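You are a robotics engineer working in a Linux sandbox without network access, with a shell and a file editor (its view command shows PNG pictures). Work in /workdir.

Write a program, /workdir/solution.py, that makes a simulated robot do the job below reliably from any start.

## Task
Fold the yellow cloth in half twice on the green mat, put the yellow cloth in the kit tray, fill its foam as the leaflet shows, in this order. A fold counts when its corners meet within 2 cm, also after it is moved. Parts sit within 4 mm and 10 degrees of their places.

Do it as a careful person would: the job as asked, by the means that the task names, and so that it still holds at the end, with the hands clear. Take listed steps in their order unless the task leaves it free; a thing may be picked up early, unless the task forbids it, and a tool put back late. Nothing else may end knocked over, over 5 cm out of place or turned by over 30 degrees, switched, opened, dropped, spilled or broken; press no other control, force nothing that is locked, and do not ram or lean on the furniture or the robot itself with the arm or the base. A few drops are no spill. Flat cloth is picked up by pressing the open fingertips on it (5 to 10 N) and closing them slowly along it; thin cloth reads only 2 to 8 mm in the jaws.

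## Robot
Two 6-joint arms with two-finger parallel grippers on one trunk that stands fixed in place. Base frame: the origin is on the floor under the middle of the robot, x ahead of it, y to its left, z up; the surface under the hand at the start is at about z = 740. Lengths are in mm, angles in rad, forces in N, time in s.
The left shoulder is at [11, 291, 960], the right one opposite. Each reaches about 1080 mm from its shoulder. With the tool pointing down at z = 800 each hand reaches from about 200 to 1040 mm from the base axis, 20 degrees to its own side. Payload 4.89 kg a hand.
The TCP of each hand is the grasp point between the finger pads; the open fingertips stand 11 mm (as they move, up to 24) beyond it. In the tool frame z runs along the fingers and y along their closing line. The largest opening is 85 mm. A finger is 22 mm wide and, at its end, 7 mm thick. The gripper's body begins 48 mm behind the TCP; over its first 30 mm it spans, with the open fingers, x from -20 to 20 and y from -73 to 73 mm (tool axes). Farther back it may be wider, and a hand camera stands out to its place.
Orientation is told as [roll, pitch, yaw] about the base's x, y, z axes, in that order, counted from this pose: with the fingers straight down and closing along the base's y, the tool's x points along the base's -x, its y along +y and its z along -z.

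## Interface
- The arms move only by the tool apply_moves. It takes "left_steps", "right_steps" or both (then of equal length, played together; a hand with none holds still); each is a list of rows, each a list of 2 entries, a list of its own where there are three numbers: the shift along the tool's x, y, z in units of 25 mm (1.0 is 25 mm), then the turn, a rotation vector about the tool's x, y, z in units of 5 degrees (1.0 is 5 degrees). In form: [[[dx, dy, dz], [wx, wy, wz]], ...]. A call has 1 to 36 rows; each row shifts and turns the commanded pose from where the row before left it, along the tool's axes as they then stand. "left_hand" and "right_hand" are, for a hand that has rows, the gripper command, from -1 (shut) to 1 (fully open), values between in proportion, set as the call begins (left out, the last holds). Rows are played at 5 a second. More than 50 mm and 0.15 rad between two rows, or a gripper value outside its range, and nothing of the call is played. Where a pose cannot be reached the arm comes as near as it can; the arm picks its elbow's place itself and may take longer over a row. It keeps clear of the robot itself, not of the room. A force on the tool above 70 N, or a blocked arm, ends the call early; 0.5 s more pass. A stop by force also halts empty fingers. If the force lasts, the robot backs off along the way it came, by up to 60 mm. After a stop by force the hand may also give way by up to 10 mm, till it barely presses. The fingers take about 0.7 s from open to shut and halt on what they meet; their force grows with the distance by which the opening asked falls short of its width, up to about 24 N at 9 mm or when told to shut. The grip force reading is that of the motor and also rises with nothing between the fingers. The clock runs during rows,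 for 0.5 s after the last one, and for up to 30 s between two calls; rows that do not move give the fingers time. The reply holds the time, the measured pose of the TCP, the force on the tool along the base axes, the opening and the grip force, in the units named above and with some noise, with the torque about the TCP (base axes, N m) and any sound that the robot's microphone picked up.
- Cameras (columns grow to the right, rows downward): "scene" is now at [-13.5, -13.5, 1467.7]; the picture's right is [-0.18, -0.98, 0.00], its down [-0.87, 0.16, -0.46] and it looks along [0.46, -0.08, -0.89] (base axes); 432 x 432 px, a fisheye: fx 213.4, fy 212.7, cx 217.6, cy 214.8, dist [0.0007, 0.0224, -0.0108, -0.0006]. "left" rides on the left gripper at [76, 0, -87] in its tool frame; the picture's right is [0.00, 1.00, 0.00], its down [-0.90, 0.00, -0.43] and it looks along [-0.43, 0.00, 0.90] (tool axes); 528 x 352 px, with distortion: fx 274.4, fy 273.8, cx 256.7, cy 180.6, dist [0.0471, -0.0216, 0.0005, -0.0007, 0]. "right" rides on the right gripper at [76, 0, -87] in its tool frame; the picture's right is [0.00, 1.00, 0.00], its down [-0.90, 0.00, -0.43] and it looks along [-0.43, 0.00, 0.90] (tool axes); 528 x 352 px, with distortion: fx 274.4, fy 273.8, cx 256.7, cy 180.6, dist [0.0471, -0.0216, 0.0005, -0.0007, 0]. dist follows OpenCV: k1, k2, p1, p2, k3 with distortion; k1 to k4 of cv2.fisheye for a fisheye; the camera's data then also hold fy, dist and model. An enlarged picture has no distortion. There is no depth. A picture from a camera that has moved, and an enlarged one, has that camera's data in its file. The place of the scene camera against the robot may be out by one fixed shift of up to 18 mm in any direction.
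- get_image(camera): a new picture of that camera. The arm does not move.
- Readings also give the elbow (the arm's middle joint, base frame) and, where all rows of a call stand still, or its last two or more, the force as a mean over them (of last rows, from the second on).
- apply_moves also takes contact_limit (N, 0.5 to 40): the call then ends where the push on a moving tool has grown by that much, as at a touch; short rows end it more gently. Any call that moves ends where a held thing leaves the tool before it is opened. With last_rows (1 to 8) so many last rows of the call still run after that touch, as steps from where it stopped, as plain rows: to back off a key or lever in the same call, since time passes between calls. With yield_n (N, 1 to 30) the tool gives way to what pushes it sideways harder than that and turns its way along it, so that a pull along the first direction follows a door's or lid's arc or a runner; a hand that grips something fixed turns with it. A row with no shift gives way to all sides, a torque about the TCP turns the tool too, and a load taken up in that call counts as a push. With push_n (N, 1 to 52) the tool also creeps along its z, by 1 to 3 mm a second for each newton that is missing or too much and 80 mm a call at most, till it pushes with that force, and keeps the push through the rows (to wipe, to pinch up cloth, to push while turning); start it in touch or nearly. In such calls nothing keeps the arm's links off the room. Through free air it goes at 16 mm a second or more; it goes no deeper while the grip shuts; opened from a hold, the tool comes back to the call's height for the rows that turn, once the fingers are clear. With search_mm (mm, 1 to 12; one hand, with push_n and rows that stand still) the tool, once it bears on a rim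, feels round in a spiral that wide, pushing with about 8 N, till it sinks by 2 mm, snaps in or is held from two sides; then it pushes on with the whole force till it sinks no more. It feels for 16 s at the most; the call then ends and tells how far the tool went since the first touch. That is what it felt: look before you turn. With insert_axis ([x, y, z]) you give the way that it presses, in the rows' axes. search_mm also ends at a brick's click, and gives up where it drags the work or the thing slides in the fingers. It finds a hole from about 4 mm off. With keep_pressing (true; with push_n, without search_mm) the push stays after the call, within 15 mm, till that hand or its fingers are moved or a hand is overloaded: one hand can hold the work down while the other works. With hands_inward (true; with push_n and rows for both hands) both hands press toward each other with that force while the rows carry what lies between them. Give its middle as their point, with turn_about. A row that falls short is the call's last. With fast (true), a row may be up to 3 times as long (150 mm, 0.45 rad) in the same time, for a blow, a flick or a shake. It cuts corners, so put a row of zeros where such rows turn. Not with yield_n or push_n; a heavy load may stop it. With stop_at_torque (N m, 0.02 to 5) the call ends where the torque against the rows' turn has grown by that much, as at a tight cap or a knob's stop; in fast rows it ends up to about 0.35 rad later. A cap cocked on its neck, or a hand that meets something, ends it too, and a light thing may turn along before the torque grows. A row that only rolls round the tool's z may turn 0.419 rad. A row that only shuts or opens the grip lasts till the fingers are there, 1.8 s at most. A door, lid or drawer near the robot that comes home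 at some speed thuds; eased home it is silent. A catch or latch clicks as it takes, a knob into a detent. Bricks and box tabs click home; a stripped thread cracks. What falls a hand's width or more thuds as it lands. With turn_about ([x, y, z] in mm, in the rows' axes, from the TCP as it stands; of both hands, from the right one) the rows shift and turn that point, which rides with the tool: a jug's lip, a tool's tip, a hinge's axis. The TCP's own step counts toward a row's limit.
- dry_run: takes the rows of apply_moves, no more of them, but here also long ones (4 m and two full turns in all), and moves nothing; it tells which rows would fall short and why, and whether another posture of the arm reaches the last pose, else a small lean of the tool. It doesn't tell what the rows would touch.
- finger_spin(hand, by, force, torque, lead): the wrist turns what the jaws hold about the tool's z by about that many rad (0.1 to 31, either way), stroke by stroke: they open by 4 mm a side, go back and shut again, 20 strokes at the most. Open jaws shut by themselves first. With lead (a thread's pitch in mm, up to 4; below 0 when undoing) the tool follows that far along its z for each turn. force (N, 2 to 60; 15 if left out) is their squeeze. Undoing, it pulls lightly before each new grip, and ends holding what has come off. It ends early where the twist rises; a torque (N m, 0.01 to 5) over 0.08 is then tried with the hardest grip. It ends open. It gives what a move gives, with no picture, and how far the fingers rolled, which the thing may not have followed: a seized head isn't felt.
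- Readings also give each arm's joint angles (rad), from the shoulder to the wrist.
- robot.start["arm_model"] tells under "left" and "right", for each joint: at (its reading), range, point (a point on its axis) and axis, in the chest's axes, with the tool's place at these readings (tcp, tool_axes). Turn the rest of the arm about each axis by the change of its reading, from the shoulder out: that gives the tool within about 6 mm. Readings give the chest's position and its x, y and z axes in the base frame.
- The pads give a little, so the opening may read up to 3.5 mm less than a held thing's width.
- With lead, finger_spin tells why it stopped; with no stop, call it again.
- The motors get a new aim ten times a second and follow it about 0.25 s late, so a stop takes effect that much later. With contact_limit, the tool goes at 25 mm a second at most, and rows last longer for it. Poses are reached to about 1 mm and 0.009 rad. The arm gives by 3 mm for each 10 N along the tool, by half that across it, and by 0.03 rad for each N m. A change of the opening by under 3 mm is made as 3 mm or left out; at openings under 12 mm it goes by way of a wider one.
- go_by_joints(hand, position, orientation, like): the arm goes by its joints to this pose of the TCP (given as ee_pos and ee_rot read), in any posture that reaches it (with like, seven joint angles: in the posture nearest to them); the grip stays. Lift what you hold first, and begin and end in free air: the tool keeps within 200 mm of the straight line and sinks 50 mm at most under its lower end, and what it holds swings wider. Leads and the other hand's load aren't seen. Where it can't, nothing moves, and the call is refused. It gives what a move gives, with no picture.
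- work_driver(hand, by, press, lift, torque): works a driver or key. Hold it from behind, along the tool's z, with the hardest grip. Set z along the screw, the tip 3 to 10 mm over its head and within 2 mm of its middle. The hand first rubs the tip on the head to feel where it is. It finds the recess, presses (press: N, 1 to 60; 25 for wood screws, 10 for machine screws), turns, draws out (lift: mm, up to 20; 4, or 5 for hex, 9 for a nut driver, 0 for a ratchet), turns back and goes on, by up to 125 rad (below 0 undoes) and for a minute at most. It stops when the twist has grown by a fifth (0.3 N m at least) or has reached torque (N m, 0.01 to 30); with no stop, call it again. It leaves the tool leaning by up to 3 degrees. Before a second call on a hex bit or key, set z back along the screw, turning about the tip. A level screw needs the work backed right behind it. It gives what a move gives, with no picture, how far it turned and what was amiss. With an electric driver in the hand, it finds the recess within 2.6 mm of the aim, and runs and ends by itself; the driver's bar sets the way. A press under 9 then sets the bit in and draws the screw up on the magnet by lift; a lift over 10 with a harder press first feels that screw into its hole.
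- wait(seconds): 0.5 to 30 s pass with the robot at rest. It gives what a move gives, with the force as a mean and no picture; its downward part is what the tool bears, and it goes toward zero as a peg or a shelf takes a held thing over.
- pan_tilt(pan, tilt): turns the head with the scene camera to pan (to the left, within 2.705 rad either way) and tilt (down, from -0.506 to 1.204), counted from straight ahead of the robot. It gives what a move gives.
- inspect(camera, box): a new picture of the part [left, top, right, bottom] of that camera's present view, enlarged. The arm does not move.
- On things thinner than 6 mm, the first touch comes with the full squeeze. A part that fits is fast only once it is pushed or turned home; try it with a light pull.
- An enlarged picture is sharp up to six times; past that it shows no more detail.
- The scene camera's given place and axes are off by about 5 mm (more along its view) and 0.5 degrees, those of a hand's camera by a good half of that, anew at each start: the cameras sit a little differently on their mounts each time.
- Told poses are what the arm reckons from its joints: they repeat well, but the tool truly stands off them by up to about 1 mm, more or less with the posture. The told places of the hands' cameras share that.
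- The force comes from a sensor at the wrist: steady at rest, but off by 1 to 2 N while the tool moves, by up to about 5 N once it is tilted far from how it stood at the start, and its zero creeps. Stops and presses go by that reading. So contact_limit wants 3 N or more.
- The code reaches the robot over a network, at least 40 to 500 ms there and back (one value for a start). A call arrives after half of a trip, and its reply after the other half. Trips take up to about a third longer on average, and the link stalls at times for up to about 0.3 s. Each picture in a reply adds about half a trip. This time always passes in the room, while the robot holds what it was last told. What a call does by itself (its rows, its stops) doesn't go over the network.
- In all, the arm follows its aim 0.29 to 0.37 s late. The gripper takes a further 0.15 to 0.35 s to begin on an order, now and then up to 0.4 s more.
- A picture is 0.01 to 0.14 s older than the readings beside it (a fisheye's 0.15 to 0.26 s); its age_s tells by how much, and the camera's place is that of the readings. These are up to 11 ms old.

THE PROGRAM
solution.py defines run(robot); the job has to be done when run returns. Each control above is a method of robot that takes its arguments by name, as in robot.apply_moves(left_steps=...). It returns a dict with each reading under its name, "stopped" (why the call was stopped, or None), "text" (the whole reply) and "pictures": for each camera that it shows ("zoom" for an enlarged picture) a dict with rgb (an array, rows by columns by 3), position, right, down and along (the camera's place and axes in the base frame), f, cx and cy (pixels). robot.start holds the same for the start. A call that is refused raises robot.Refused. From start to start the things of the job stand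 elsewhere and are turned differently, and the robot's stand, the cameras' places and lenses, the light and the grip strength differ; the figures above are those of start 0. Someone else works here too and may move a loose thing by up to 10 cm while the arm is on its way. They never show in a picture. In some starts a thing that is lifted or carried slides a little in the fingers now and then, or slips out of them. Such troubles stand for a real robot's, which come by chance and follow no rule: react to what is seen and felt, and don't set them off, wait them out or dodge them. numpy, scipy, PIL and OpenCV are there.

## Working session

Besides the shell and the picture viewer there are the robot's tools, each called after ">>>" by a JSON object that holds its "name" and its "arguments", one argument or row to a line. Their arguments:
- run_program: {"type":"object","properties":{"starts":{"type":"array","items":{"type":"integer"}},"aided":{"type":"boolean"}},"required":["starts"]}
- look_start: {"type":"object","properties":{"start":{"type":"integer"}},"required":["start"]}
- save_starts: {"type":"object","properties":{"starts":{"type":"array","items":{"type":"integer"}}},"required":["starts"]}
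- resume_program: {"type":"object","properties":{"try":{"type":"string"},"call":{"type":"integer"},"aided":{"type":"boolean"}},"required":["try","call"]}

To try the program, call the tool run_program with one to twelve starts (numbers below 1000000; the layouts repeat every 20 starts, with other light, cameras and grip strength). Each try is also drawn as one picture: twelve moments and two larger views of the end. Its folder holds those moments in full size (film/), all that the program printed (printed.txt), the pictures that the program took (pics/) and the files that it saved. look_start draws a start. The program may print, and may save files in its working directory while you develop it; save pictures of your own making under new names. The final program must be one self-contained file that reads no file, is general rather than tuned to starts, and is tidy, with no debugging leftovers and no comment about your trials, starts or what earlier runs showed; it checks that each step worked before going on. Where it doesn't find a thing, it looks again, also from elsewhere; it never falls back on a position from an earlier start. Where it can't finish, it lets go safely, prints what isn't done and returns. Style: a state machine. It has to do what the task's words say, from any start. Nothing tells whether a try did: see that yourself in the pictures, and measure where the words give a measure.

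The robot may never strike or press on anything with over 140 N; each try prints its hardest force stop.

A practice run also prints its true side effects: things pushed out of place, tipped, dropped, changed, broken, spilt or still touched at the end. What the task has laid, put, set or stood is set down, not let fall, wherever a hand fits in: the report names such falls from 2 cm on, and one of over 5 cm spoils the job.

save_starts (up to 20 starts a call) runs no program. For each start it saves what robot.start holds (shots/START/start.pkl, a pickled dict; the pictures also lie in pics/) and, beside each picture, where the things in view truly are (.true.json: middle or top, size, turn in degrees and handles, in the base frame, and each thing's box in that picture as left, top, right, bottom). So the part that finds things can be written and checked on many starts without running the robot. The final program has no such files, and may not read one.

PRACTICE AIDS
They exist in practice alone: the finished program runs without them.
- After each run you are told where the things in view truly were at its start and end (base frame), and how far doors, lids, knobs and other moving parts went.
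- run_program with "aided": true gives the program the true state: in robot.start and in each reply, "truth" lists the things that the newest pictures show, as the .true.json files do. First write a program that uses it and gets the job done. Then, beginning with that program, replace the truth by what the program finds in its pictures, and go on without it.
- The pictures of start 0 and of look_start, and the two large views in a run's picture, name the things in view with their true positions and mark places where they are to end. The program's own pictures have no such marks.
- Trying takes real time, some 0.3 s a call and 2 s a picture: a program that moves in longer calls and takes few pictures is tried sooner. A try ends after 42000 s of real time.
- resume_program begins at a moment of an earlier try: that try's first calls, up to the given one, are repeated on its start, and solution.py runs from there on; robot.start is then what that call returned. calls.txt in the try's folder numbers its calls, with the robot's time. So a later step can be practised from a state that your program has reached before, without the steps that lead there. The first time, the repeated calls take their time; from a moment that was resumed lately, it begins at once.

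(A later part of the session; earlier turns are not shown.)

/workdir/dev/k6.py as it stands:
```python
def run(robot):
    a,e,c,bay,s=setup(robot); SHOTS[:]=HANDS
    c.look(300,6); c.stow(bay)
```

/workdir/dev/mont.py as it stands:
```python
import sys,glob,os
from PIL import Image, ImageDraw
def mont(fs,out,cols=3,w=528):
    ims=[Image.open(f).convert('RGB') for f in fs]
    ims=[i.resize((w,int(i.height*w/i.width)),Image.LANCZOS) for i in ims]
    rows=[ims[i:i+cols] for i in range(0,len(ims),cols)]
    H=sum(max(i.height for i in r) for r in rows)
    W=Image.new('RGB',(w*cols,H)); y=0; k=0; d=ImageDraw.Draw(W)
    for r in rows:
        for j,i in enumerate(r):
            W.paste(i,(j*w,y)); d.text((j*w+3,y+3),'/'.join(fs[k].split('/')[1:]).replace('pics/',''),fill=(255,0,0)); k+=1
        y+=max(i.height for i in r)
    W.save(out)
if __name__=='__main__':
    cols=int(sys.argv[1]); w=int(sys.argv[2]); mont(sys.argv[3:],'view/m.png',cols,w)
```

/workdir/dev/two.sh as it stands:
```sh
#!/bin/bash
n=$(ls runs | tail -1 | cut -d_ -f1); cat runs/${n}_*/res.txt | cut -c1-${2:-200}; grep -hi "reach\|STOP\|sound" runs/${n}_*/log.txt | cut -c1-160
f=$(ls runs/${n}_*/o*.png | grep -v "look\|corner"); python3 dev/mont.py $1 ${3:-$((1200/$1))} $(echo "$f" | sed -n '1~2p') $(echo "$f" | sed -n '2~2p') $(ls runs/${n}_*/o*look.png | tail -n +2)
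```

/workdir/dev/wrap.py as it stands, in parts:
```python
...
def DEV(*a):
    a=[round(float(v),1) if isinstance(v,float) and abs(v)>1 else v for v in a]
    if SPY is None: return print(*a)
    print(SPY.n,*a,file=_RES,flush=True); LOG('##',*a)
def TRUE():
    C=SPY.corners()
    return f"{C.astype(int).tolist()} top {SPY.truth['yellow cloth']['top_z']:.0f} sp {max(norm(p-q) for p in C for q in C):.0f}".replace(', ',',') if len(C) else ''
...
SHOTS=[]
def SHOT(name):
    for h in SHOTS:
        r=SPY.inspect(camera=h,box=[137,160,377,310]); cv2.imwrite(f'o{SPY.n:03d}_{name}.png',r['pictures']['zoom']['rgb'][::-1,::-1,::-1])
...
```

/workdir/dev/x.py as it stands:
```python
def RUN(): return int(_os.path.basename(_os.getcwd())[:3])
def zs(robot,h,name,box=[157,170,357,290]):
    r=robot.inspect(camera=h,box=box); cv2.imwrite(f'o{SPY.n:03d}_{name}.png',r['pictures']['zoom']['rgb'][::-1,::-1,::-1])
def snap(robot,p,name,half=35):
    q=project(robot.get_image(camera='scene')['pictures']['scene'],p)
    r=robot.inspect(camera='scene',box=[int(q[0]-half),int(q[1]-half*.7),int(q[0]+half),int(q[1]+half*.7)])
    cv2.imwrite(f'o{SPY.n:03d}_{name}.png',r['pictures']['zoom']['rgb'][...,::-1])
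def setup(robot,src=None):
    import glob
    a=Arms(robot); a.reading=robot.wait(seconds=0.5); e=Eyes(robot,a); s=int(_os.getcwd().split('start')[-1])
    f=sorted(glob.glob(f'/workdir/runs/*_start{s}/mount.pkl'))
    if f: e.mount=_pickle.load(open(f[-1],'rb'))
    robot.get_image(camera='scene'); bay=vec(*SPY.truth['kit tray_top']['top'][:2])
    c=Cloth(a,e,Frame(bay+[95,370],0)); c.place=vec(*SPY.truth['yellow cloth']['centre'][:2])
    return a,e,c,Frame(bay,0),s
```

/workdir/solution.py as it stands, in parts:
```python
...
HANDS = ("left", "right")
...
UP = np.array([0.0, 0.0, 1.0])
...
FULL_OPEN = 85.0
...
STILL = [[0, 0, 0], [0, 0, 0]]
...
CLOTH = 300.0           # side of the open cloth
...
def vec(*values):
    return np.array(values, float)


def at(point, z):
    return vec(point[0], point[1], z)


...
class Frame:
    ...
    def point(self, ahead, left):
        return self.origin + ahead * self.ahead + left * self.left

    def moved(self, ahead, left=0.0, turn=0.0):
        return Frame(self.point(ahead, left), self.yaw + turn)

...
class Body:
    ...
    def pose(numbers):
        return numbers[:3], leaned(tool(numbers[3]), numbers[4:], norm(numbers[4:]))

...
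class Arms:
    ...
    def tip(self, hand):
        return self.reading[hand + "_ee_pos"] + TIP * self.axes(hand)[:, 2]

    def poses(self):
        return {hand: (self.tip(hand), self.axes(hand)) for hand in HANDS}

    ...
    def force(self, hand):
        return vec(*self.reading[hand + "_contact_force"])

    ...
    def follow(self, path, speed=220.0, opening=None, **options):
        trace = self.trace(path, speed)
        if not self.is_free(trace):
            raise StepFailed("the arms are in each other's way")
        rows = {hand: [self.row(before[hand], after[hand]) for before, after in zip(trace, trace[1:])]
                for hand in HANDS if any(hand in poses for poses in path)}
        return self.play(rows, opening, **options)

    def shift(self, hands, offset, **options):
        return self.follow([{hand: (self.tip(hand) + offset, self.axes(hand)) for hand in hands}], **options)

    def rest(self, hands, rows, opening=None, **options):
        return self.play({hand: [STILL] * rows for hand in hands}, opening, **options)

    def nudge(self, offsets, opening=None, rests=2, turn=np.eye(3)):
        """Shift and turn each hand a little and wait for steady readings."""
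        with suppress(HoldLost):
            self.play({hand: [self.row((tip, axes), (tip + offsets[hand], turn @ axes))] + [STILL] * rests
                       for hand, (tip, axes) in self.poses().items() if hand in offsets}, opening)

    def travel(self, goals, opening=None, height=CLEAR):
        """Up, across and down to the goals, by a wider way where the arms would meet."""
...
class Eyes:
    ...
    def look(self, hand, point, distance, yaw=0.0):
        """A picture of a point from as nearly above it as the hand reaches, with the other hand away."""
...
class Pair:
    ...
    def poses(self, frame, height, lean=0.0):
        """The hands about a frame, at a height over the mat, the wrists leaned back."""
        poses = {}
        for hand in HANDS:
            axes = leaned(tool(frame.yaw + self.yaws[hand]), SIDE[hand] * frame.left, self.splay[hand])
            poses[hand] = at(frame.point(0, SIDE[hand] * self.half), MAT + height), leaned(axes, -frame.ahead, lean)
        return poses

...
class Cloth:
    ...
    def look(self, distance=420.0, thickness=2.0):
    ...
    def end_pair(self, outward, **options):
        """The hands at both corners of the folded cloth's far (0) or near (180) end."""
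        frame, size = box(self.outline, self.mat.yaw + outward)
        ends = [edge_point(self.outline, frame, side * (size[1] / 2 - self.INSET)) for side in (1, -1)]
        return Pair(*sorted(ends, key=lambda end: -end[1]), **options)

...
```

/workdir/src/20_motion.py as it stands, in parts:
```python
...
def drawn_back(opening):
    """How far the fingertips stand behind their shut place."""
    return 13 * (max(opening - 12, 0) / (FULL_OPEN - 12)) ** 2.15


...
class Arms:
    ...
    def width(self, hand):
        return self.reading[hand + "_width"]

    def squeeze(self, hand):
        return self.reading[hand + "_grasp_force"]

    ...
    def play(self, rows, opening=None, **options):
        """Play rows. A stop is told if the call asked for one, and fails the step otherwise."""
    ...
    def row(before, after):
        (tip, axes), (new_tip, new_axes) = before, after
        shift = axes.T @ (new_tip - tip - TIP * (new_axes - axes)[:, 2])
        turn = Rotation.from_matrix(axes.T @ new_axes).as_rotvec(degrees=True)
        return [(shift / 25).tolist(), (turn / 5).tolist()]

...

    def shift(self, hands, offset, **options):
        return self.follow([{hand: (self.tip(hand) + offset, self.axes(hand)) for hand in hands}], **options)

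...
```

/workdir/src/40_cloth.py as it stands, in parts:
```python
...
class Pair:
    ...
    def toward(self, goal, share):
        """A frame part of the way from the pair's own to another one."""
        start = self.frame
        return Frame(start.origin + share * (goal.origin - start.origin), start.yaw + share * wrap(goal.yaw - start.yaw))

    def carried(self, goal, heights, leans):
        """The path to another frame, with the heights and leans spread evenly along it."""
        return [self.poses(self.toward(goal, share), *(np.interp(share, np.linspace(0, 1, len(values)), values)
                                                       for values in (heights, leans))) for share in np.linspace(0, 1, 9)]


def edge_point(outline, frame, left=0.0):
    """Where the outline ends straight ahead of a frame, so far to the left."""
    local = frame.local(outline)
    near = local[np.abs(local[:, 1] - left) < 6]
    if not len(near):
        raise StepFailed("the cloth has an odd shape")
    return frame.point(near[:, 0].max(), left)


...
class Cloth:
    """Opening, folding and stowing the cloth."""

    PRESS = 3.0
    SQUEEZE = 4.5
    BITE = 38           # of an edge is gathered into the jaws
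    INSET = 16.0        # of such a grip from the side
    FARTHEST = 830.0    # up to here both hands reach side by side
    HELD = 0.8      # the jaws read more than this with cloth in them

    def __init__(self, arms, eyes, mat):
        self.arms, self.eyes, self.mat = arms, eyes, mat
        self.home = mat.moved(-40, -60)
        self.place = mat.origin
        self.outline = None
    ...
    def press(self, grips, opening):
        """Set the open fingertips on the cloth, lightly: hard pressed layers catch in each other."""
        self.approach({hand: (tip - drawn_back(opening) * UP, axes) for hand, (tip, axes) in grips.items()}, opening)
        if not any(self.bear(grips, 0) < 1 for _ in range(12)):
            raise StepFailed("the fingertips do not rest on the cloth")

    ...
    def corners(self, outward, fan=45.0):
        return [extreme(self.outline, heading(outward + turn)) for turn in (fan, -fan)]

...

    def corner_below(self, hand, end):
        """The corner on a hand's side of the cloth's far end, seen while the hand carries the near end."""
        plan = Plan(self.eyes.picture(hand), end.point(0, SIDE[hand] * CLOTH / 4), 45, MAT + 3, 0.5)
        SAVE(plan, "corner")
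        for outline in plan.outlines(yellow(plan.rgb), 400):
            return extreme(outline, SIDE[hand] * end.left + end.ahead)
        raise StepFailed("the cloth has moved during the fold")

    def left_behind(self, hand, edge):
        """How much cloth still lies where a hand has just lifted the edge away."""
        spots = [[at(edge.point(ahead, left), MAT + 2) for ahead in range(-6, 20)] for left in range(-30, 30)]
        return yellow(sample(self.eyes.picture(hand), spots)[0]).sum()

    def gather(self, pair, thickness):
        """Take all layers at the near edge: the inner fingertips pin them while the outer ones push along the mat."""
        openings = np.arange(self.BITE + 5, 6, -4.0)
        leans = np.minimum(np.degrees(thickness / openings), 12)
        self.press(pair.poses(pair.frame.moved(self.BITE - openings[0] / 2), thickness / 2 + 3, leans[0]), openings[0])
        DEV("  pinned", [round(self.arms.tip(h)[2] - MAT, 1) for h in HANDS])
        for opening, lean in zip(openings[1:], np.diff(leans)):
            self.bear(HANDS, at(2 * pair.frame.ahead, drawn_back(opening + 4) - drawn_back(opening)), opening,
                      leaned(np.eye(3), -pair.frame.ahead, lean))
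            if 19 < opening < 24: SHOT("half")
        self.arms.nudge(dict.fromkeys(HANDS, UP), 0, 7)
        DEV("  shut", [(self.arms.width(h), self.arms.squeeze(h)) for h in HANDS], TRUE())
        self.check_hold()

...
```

View /workdir/view/m.png

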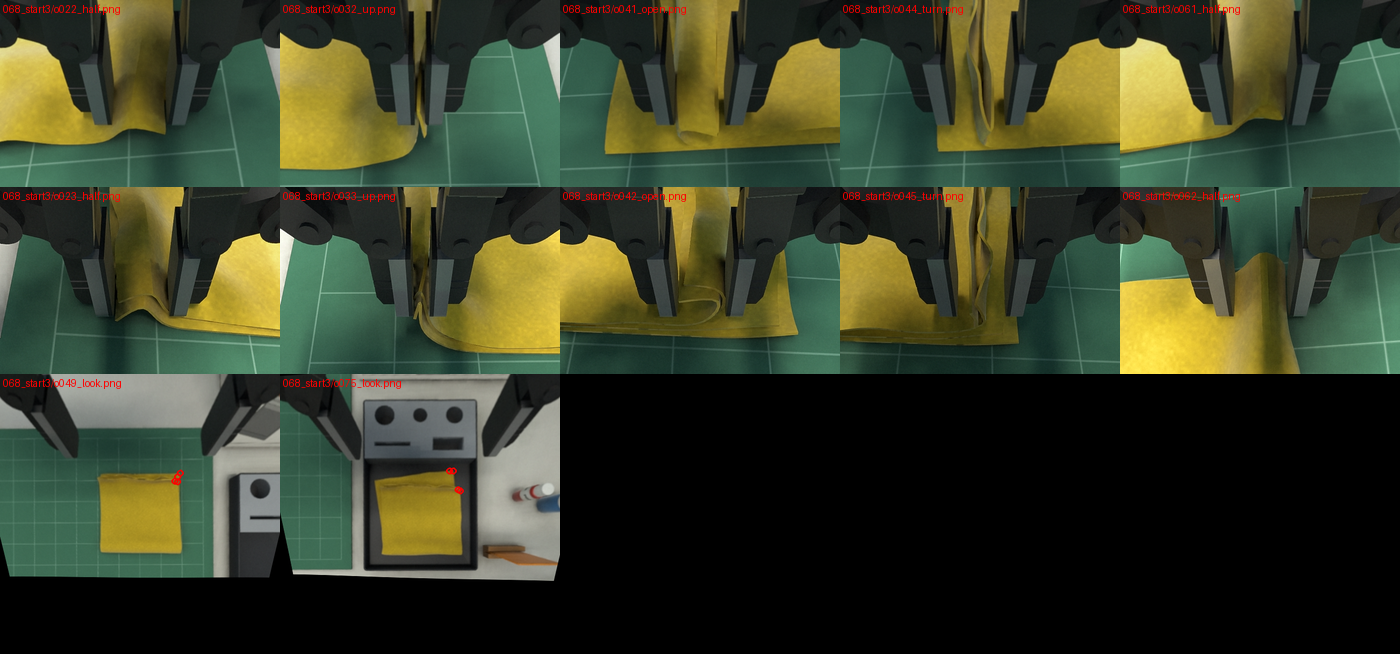

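```bash
cd /workdir
cat > dev/k7.py <<'EOF'
def run(robot):
    a,e,c,bay,s=setup(robot); SHOTS[:]=HANDS
    c.look(300,6)
    pair=c.end_pair(0,splay=(4,0))
    a.travel(pair.poses(pair.frame.moved(-18),45,5),60); SHOT('above')
    a.follow([pair.poses(pair.frame.moved(-35),45,5)],opening=0); a.rest(HANDS,3)
    a.follow([pair.poses(pair.frame.moved(x),z,5) for x,z in ((-35,15),(-20,15),(-8,10))],speed=30); SHOT('flat'); DEV([a.force(h) for h in HANDS],TRUE())
    a.shift(HANDS,35*UP,speed=60,opening=60); SHOT('after'); DEV(TRUE())
    a.rest(HANDS,15); DEV(TRUE())
EOF
cat src/*.py dev/x.py dev/k7.py dev/wrap.py > solution.py
```

```text
(no output)
```

>>> {"name": "resume_program", "arguments": {
  "try": "068_start3",
  "call": 184,
  "aided": true
}}

```text
start 3: the program ran to its end; ended at 402 s after 17 calls; force stops 0; side effects: none; picture: runs/069_start3/film.png
truly, at the start (base frame, mm): yellow cloth middle [759.0, 264.0, 759.0], its own corners [[721.0, 332.0, 761.0], [681.0, 264.0, 745.0], [849.0, 171.0, 746.0], [891.0, 317.0, 745.0]], 32% lying open; green mat top [725.0, 180.0, 744.0], turned 90.0 degrees; kit tray top [630.0, -190.0, 744.0], turned -90.0 degrees; blue spray bottle middle [647.0, -431.0, 789.0], turned -131.0 degrees; red primer bottle middle [664.0, -379.0, 774.0], turned -6.0 degrees; green wax tube middle [808.0, -374.0, 780.0], turned 58.0 degrees; pocket squeegee middle [559.0, -345.0, 789.0], turned -90.0 degrees; felt block middle [470.0, -422.0, 770.0], turned -134.0 degrees; kit tray middle [680.0, -190.0, 755.0], turned -90.0 degrees
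truly, at the end (base frame, mm): yellow cloth middle [764.0, 77.0, 748.0], its own corners [[825.0, 10.0, 763.0], [826.0, 15.0, 762.0], [829.0, 10.0, 748.0], [836.0, 5.0, 749.0]], 26% lying open; green mat top [725.0, 180.0, 744.0], turned 90.0 degrees; kit tray top [630.0, -190.0, 744.0], turned -90.0 degrees; kit tray middle [680.0, -190.0, 755.0], turned -90.0 degrees; cleaning kit leaflet middle [984.0, -285.0, 873.0], turned -90.0 degrees
```

```bash
cd /workdir && dev/two.sh 3 200 500
```

```text
5 look 22226 [150. 157.] 0.0 [[820,10,765],[821,15,763],[829,10,748],[836,5,749]] top 765 sp 23
13 [array([-0.2, -0.5,  0.2]), array([-0.2,  0.1,  0.4])] [[833,11,753],[834,15,752],[829,10,748],[836,5,748]] top 760 sp 11
16 [[825,10,763],[826,15,762],[829,10,748],[836,5,749]] top 764 sp 19
17 [[825,10,763],[826,15,762],[829,10,748],[836,5,749]] top 764 sp 19
```

View /workdir/view/m.png

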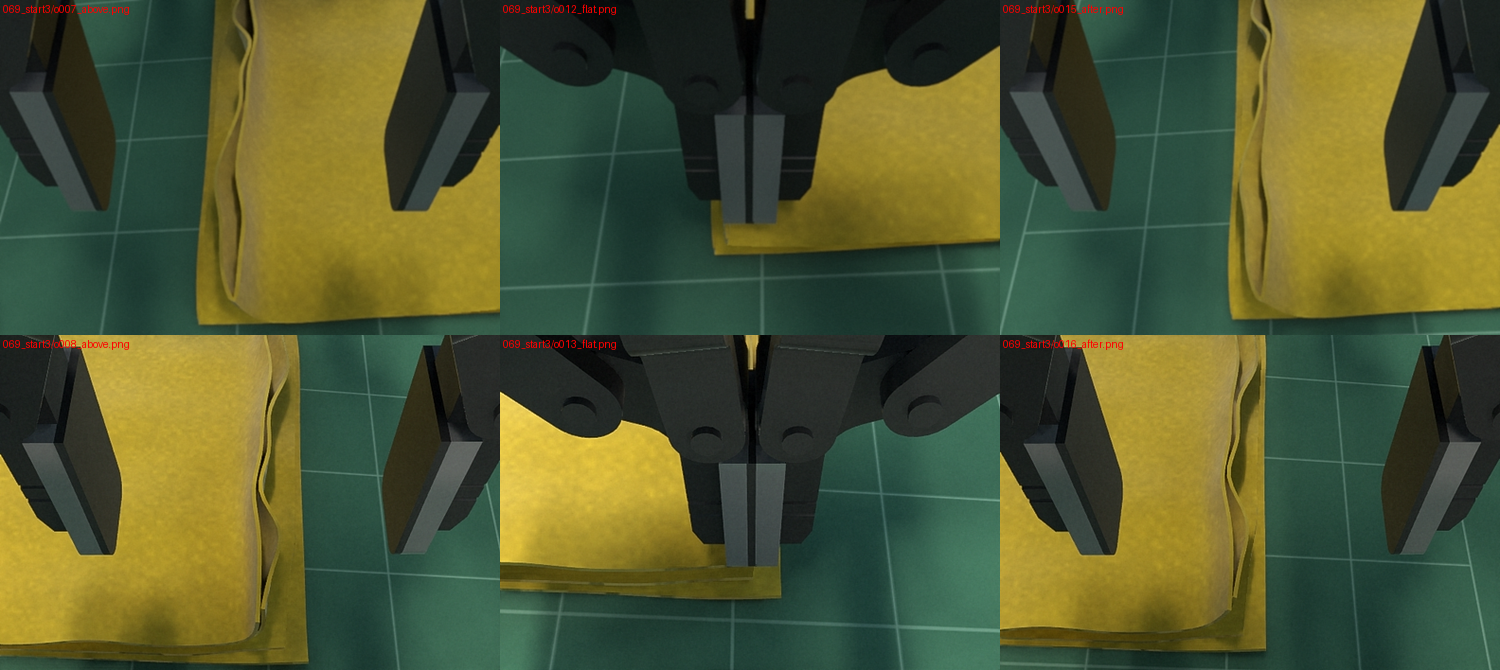

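```bash
cd /workdir
cp src/40_cloth.py dev/cloth_v5.txt
python3 - <<'EOF'
s=open('dev/cloth_v4.txt').read()
i=s.index("class Spade"); j=s.index("def edge_point(")
open('dev/k8.py','w').write(s[i:j]+'''
def run(robot):
    a,e,c,bay,s=setup(robot); SHOTS[:]=['right']
    c.trail=vec(0,-1); c.look(thickness=3)
    pair=c.end_pair(180); h='right'; edge=pair.frame.moved(0,-pair.half-3); DEV(edge.origin,edge.yaw)
    sp=Spade(edge.moved(-7),0,4.3,0,70)
    c.press({h:sp.moved(0,4).pose(h)},70)
    sp=sp.moved(7,a.tip(h)[2]-sp.pose(h)[0][2]); DEV('floor',sp.height)
    a.nudge({h:0.7*UP})
    def T(): return SPY.corners()[:2].round(1).tolist()
    for late in (1,2,3,4,5,6):
        a.follow([{h:sp.moved(late,0).pose(h)}],speed=20); t0=T(); f=a.force(h)[2]-c.unloaded[h]; z=a.tip(h)[2]-sp.pose(h)[0][2]
        a.follow([{h:sp.moved(late+4,9).pose(h)}],speed=60); DEV(late,f,round(z,1),t0,T())
        a.follow([{h:sp.moved(late+14,10).pose(h)}],speed=40); DEV('   ',T()); SHOT('in')
        a.follow([{h:sp.moved(-7,10).pose(h)},{h:sp.moved(-7,-0.3).pose(h)}],speed=40)
''')
EOF
cat src/*.py dev/x.py dev/k8.py dev/wrap.py > solution.py
```

```text
(no output)
```

>>> {"name": "resume_program", "arguments": {
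  "try": "053_start3",
  "call": 135,
  "aided": true
}}

```text
start 3: the program ran to its end; ended at 366 s after 41 calls; force stops 0; side effects: microfibre is still touched; picture: runs/070_start3/film.png
truly, at the start (base frame, mm): yellow cloth middle [759.0, 264.0, 759.0], its own corners [[721.0, 332.0, 761.0], [681.0, 264.0, 745.0], [849.0, 171.0, 746.0], [891.0, 317.0, 745.0]], 32% lying open; green mat top [725.0, 180.0, 744.0], turned 90.0 degrees; kit tray top [630.0, -190.0, 744.0], turned -90.0 degrees; blue spray bottle middle [647.0, -431.0, 789.0], turned -131.0 degrees; red primer bottle middle [664.0, -379.0, 774.0], turned -6.0 degrees; green wax tube middle [808.0, -374.0, 780.0], turned 58.0 degrees; pocket squeegee middle [559.0, -345.0, 789.0], turned -90.0 degrees; felt block middle [470.0, -422.0, 770.0], turned -134.0 degrees; kit tray middle [680.0, -190.0, 755.0], turned -90.0 degrees
truly, at the end (base frame, mm): yellow cloth middle [705.0, 75.0, 746.0], its own corners [[565.0, 8.0, 756.0], [561.0, 10.0, 757.0], [850.0, 9.0, 749.0], [856.0, 5.0, 750.0]], 52% lying open; green mat top [725.0, 180.0, 744.0], turned 90.0 degrees; kit tray top [630.0, -190.0, 744.0], turned -90.0 degrees; green wax tube middle [808.0, -374.0, 780.0], turned 58.0 degrees; kit tray middle [680.0, -190.0, 755.0], turned -90.0 degrees
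```

```bash
cd /workdir && cat runs/070*/res.txt; python3 dev/mont.py 6 250 runs/070*/o*in.png
```

```text
5 look 44768 [304. 152.] 0.0 [[557,6,745],[558,11,747],[849,9,749],[856,5,750]] top 757 sp 299
5 [553.  15.] -0.4774537773095773
10 floor 0.24545253603605488
13 1 3.6 -0.3 [[557.0, 6.0, 745.0], [558.0, 11.0, 747.0]] [[558.0, 7.0, 747.0], [561.0, 11.0, 751.0]]
14     [[558.0, 7.0, 747.0], [568.0, 12.0, 752.0]]
18 2 -0.30000000000000004 0.3 [[557.0, 6.0, 745.0], [559.0, 11.0, 747.0]] [[557.0, 7.0, 748.0], [560.0, 11.0, 752.0]]
19     [[558.0, 7.0, 746.0], [568.0, 10.0, 753.0]]
23 3 2.3 0.1 [[557.0, 6.0, 745.0], [559.0, 10.0, 747.0]] [[558.0, 7.0, 747.0], [563.0, 10.0, 752.0]]
24     [[558.0, 7.0, 747.0], [571.0, 12.0, 755.0]]
28 4 1.8 0.2 [[557.0, 6.0, 745.0], [560.0, 10.0, 747.0]] [[562.0, 6.0, 753.0], [563.0, 11.0, 754.0]]
29     [[572.0, 8.0, 756.0], [571.0, 11.0, 756.0]]
33 5 -0.1 0.1 [[562.0, 7.0, 753.0], [561.0, 9.0, 753.0]] [[566.0, 8.0, 757.0], [563.0, 9.0, 758.0]]
34     [[580.0, 10.0, 756.0], [573.0, 11.0, 761.0]]
38 6 -0.2 0.0 [[564.0, 8.0, 755.0], [561.0, 10.0, 755.0]] [[569.0, 8.0, 759.0], [564.0, 10.0, 761.0]]
39     [[580.0, 9.0, 761.0], [574.0, 13.0, 765.0]]
```

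View /workdir/view/m.png

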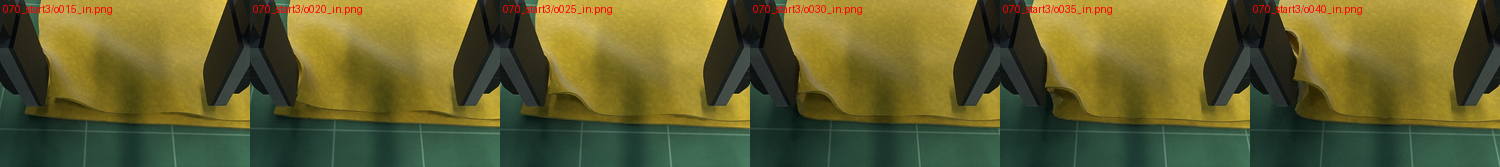

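```bash
cd /workdir
python3 - <<'EOF'
s=open('src/20_motion.py').read()
s=s.replace('''    def shift(self''','''    def step_through(self, path):
        """Go to near poses one by one, with a halt at each."""
        stops = [self.poses(), *path]
        self.play({hand: [row for before, after in zip(stops, path) for row in (self.row(before[hand], after[hand]), STILL)]
                   for hand in path[0]})

    def shift(self''')
open('src/20_motion.py','w').write(s)
s=open('src/40_cloth.py').read()
i=s.index("    def corner_below("); j=s.index("    def left_behind("); s=s[:i]+s[j:]
i=s.index("    def gather(self")
s=s[:i]+'''    def turn_up(self, pair, inward, depth, thickness):
        """Take all layers of an edge flat between the jaws.

        The outer fingertips edge in along the mat and brush upward after each step, till the hems stand up.
        """
        lean = np.degrees(thickness / FULL_OPEN)
        floor = dict.fromkeys(HANDS, 0.0)

        def poses(run, rise):
            level = pair.poses(pair.frame.moved(inward * (run + FULL_OPEN / 2 + 1)),
                               rise + thickness / 2 - drawn_back(FULL_OPEN), inward * lean)
            return {hand: (tip + floor[hand] * UP, axes) for hand, (tip, axes) in level.items()}

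        self.press(poses(-6, 4 + drawn_back(FULL_OPEN)), FULL_OPEN)
        floor = {hand: self.arms.tip(hand)[2] - tip[2] for hand, (tip, _) in poses(-6, 0).items()}
        DEV("  floor", floor)
        for run in range(2, depth + 1, 2):
            self.arms.step_through([poses(run, 0), poses(run + 4, 10), poses(run - 3, 10), poses(run - 2, 0.9)])
            DEV("   ", run, [self.arms.force(h)[2] for h in HANDS], TRUE())
            if run in (10, depth): SHOT("in")
        self.arms.follow([pair.poses(pair.frame.moved(inward * (depth + 5)), thickness - 1, inward * lean)], speed=60)
        self.arms.nudge(dict.fromkeys(HANDS, 0 * UP), 0, 9)
        SHOT("shut"); DEV("  shut", [(self.arms.width(h), self.arms.squeeze(h)) for h in HANDS], self.arms.tip("right"), TRUE())

    def fold_twice(self):
        """Take the far end and carry it over to the near one."""
        pair, near = self.end_pair(0, splay=(3, 1)), self.end_pair(180).frame
        self.turn_up(pair, -1, 14, 7.0)
        self.arms.follow([pair.poses(pair.toward(near, run / CLOTH), height, lean) for run, height, lean in
                          ((42, 32, -6), (100, 90, 0), (150, 118, 10), (200, 92, 25), (250, 47, 40), (274, 21, 40), (282, 14, 40))], speed=90)
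        self.arms.nudge(dict.fromkeys(HANDS, 2 * UP), 13, 3)
        self.arms.shift(HANDS, at(-35 * near.ahead, 10), speed=40)
        self.place, self.trail = near.point(CLOTH / 4, 0), near.ahead
        self.look(300, 6)

    def stow(self, bay):
        """Take the folded cloth by the edge where its corners meet and lay it in the tray."""
        pair = self.end_pair(180, splay=(3, 1))
        self.turn_up(pair, 1, 22, 10.0)
        lift = pair.poses(pair.frame.moved(55), 45, 10)
        pair.frame, pair.splay = pair.frame.moved(120), {"left": 14, "right": -10}
        self.arms.follow([lift, *pair.carried(bay.moved(85), (140, 185, 185), (10, 25))], speed=120)
        self.arms.rest(HANDS, 3)
        SHOT("up"); DEV("  hangs", [self.arms.width(h) for h in HANDS], self.arms.tip("right"), TRUE())
        self.arms.follow([pair.poses(bay.moved(ahead), height, lean) for ahead, height, lean in
                          ((80, 135, 25), (50, 115, 25), (10, 80, 15), (-30, 38, 8), (-52, 12, 5))], speed=70)
        DEV("  laid", [self.arms.force(h) for h in HANDS], TRUE())
        self.arms.nudge(dict.fromkeys(HANDS, UP), 18, 3)
        self.arms.follow([pair.poses(bay.moved(ahead), height, 5) for ahead, height in ((-62, 16), (-70, 14), (-70, 50))], speed=40)
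        self.place, self.trail = bay.origin, bay.ahead
        self.look(300, 8)
'''
s=s.replace("INSET = 16.0 ","INSET = 14.0 ")
open('src/40_cloth.py','w').write(s)
EOF
cat src/*.py dev/x.py dev/k6.py dev/wrap.py > solution.py
```

```text
(no output)
```

>>> {"name": "resume_program", "arguments": {
  "try": "060_start3",
  "call": 168,
  "aided": true
}}

```text
start 3: the program ran to its end; ended at 439 s after 42 calls; force stops 0; side effects: none; picture: runs/071_start3/film.png
truly, at the start (base frame, mm): yellow cloth middle [759.0, 264.0, 759.0], its own corners [[721.0, 332.0, 761.0], [681.0, 264.0, 745.0], [849.0, 171.0, 746.0], [891.0, 317.0, 745.0]], 32% lying open; green mat top [725.0, 180.0, 744.0], turned 90.0 degrees; kit tray top [630.0, -190.0, 744.0], turned -90.0 degrees; blue spray bottle middle [647.0, -431.0, 789.0], turned -131.0 degrees; red primer bottle middle [664.0, -379.0, 774.0], turned -6.0 degrees; green wax tube middle [808.0, -374.0, 780.0], turned 58.0 degrees; pocket squeegee middle [559.0, -345.0, 789.0], turned -90.0 degrees; felt block middle [470.0, -422.0, 770.0], turned -134.0 degrees; kit tray middle [680.0, -190.0, 755.0], turned -90.0 degrees
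truly, at the end (base frame, mm): yellow cloth middle [630.0, -201.0, 753.0], its own corners [[626.0, -281.0, 746.0], [560.0, -254.0, 745.0], [549.0, -260.0, 746.0], [542.0, -258.0, 754.0]], 28% lying open; green mat top [725.0, 180.0, 744.0], turned 90.0 degrees; kit tray top [630.0, -190.0, 744.0], turned -90.0 degrees; blue spray bottle middle [647.0, -431.0, 789.0], turned -131.0 degrees; red primer bottle middle [664.0, -379.0, 774.0], turned -6.0 degrees; green wax tube middle [808.0, -374.0, 780.0], turned 58.0 degrees; pocket squeegee middle [559.0, -345.0, 789.0], turned -90.0 degrees; felt block middle [470.0, -422.0, 770.0], turned -134.0 degrees; kit tray middle [680.0, -190.0, 755.0], turned -90.0 degrees; cleaning kit leaflet middle [984.0, -285.0, 873.0], turned -90.0 degrees
```

```bash
cd /workdir && dev/two.sh 4 200 330
```

```text
5 look 22879 [155. 153.] -0.44760894775390625 [[558,6,745],[554,12,745],[550,10,751],[553,7,751]] top 763 sp 11
13   floor {'left': 0.8983340744017596, 'right': 0.4727817700020296}
14     2 [0.6, 0.9] [[557,6,745],[554,12,745],[551,11,750],[554,7,750]] top 762 sp 9
15     4 [0.4, 0.9] [[557,6,745],[554,11,745],[552,10,748],[555,6,748]] top 758 sp 7
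16     6 [0.5, 0.3] [[557,6,745],[554,10,745],[553,9,748],[556,5,749]] top 758 sp 7
17     8 [1.1, 0.7] [[558,6,745],[555,9,745],[554,9,746],[556,5,752]] top 757 sp 8
18     10 [0.3, 1.4] [[558,6,745],[554,10,744],[554,9,745],[556,4,752]] top 757 sp 10
21     12 [0.4, 3.9] [[558,7,745],[554,10,744],[554,9,745],[559,5,747]] top 757 sp 8
22     14 [1.5, 6.0] [[559,7,744],[555,10,744],[554,9,745],[569,5,749]] top 764 sp 16
23     16 [4.1, 8.4] [[560,7,744],[556,10,744],[553,9,745],[569,5,748]] top 763 sp 17
24     18 [5.2, 11.7] [[560,7,744],[556,9,744],[554,9,745],[566,6,747]] top 763 sp 13
25     20 [4.3, 12.7] [[560,7,744],[557,9,745],[557,9,745],[571,6,747]] top 766 sp 14
26     22 [7.8, 14.5] [[561,7,744],[558,10,745],[559,9,746],[573,6,748]] top 767 sp 16
32   shut [(4.1, 37.7), (5.5, 27.9)] [577.1  13.9 747.8] [[563,7,745],[576,11,746],[575,10,751],[572,8,774]] top 774 sp 30
36   hangs [4.1, 5.5] [ 712.9 -252.1  928.7] [[644,-270,747],[712,-255,927],[709,-256,932],[700,-254,954]] top 954 sp 215
37   laid [array([ 0.7, -0.3,  0.4]), array([0.1, 0.5, 0.1])] [[632,-279,746],[577,-255,755],[576,-257,761],[574,-255,784]] top 784 sp 73
42 look 23905 [173. 164.] -0.45113372802734375 [[626,-281,746],[560,-254,745],[549,-260,746],[542,-258,754]] top 773 sp 87
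```

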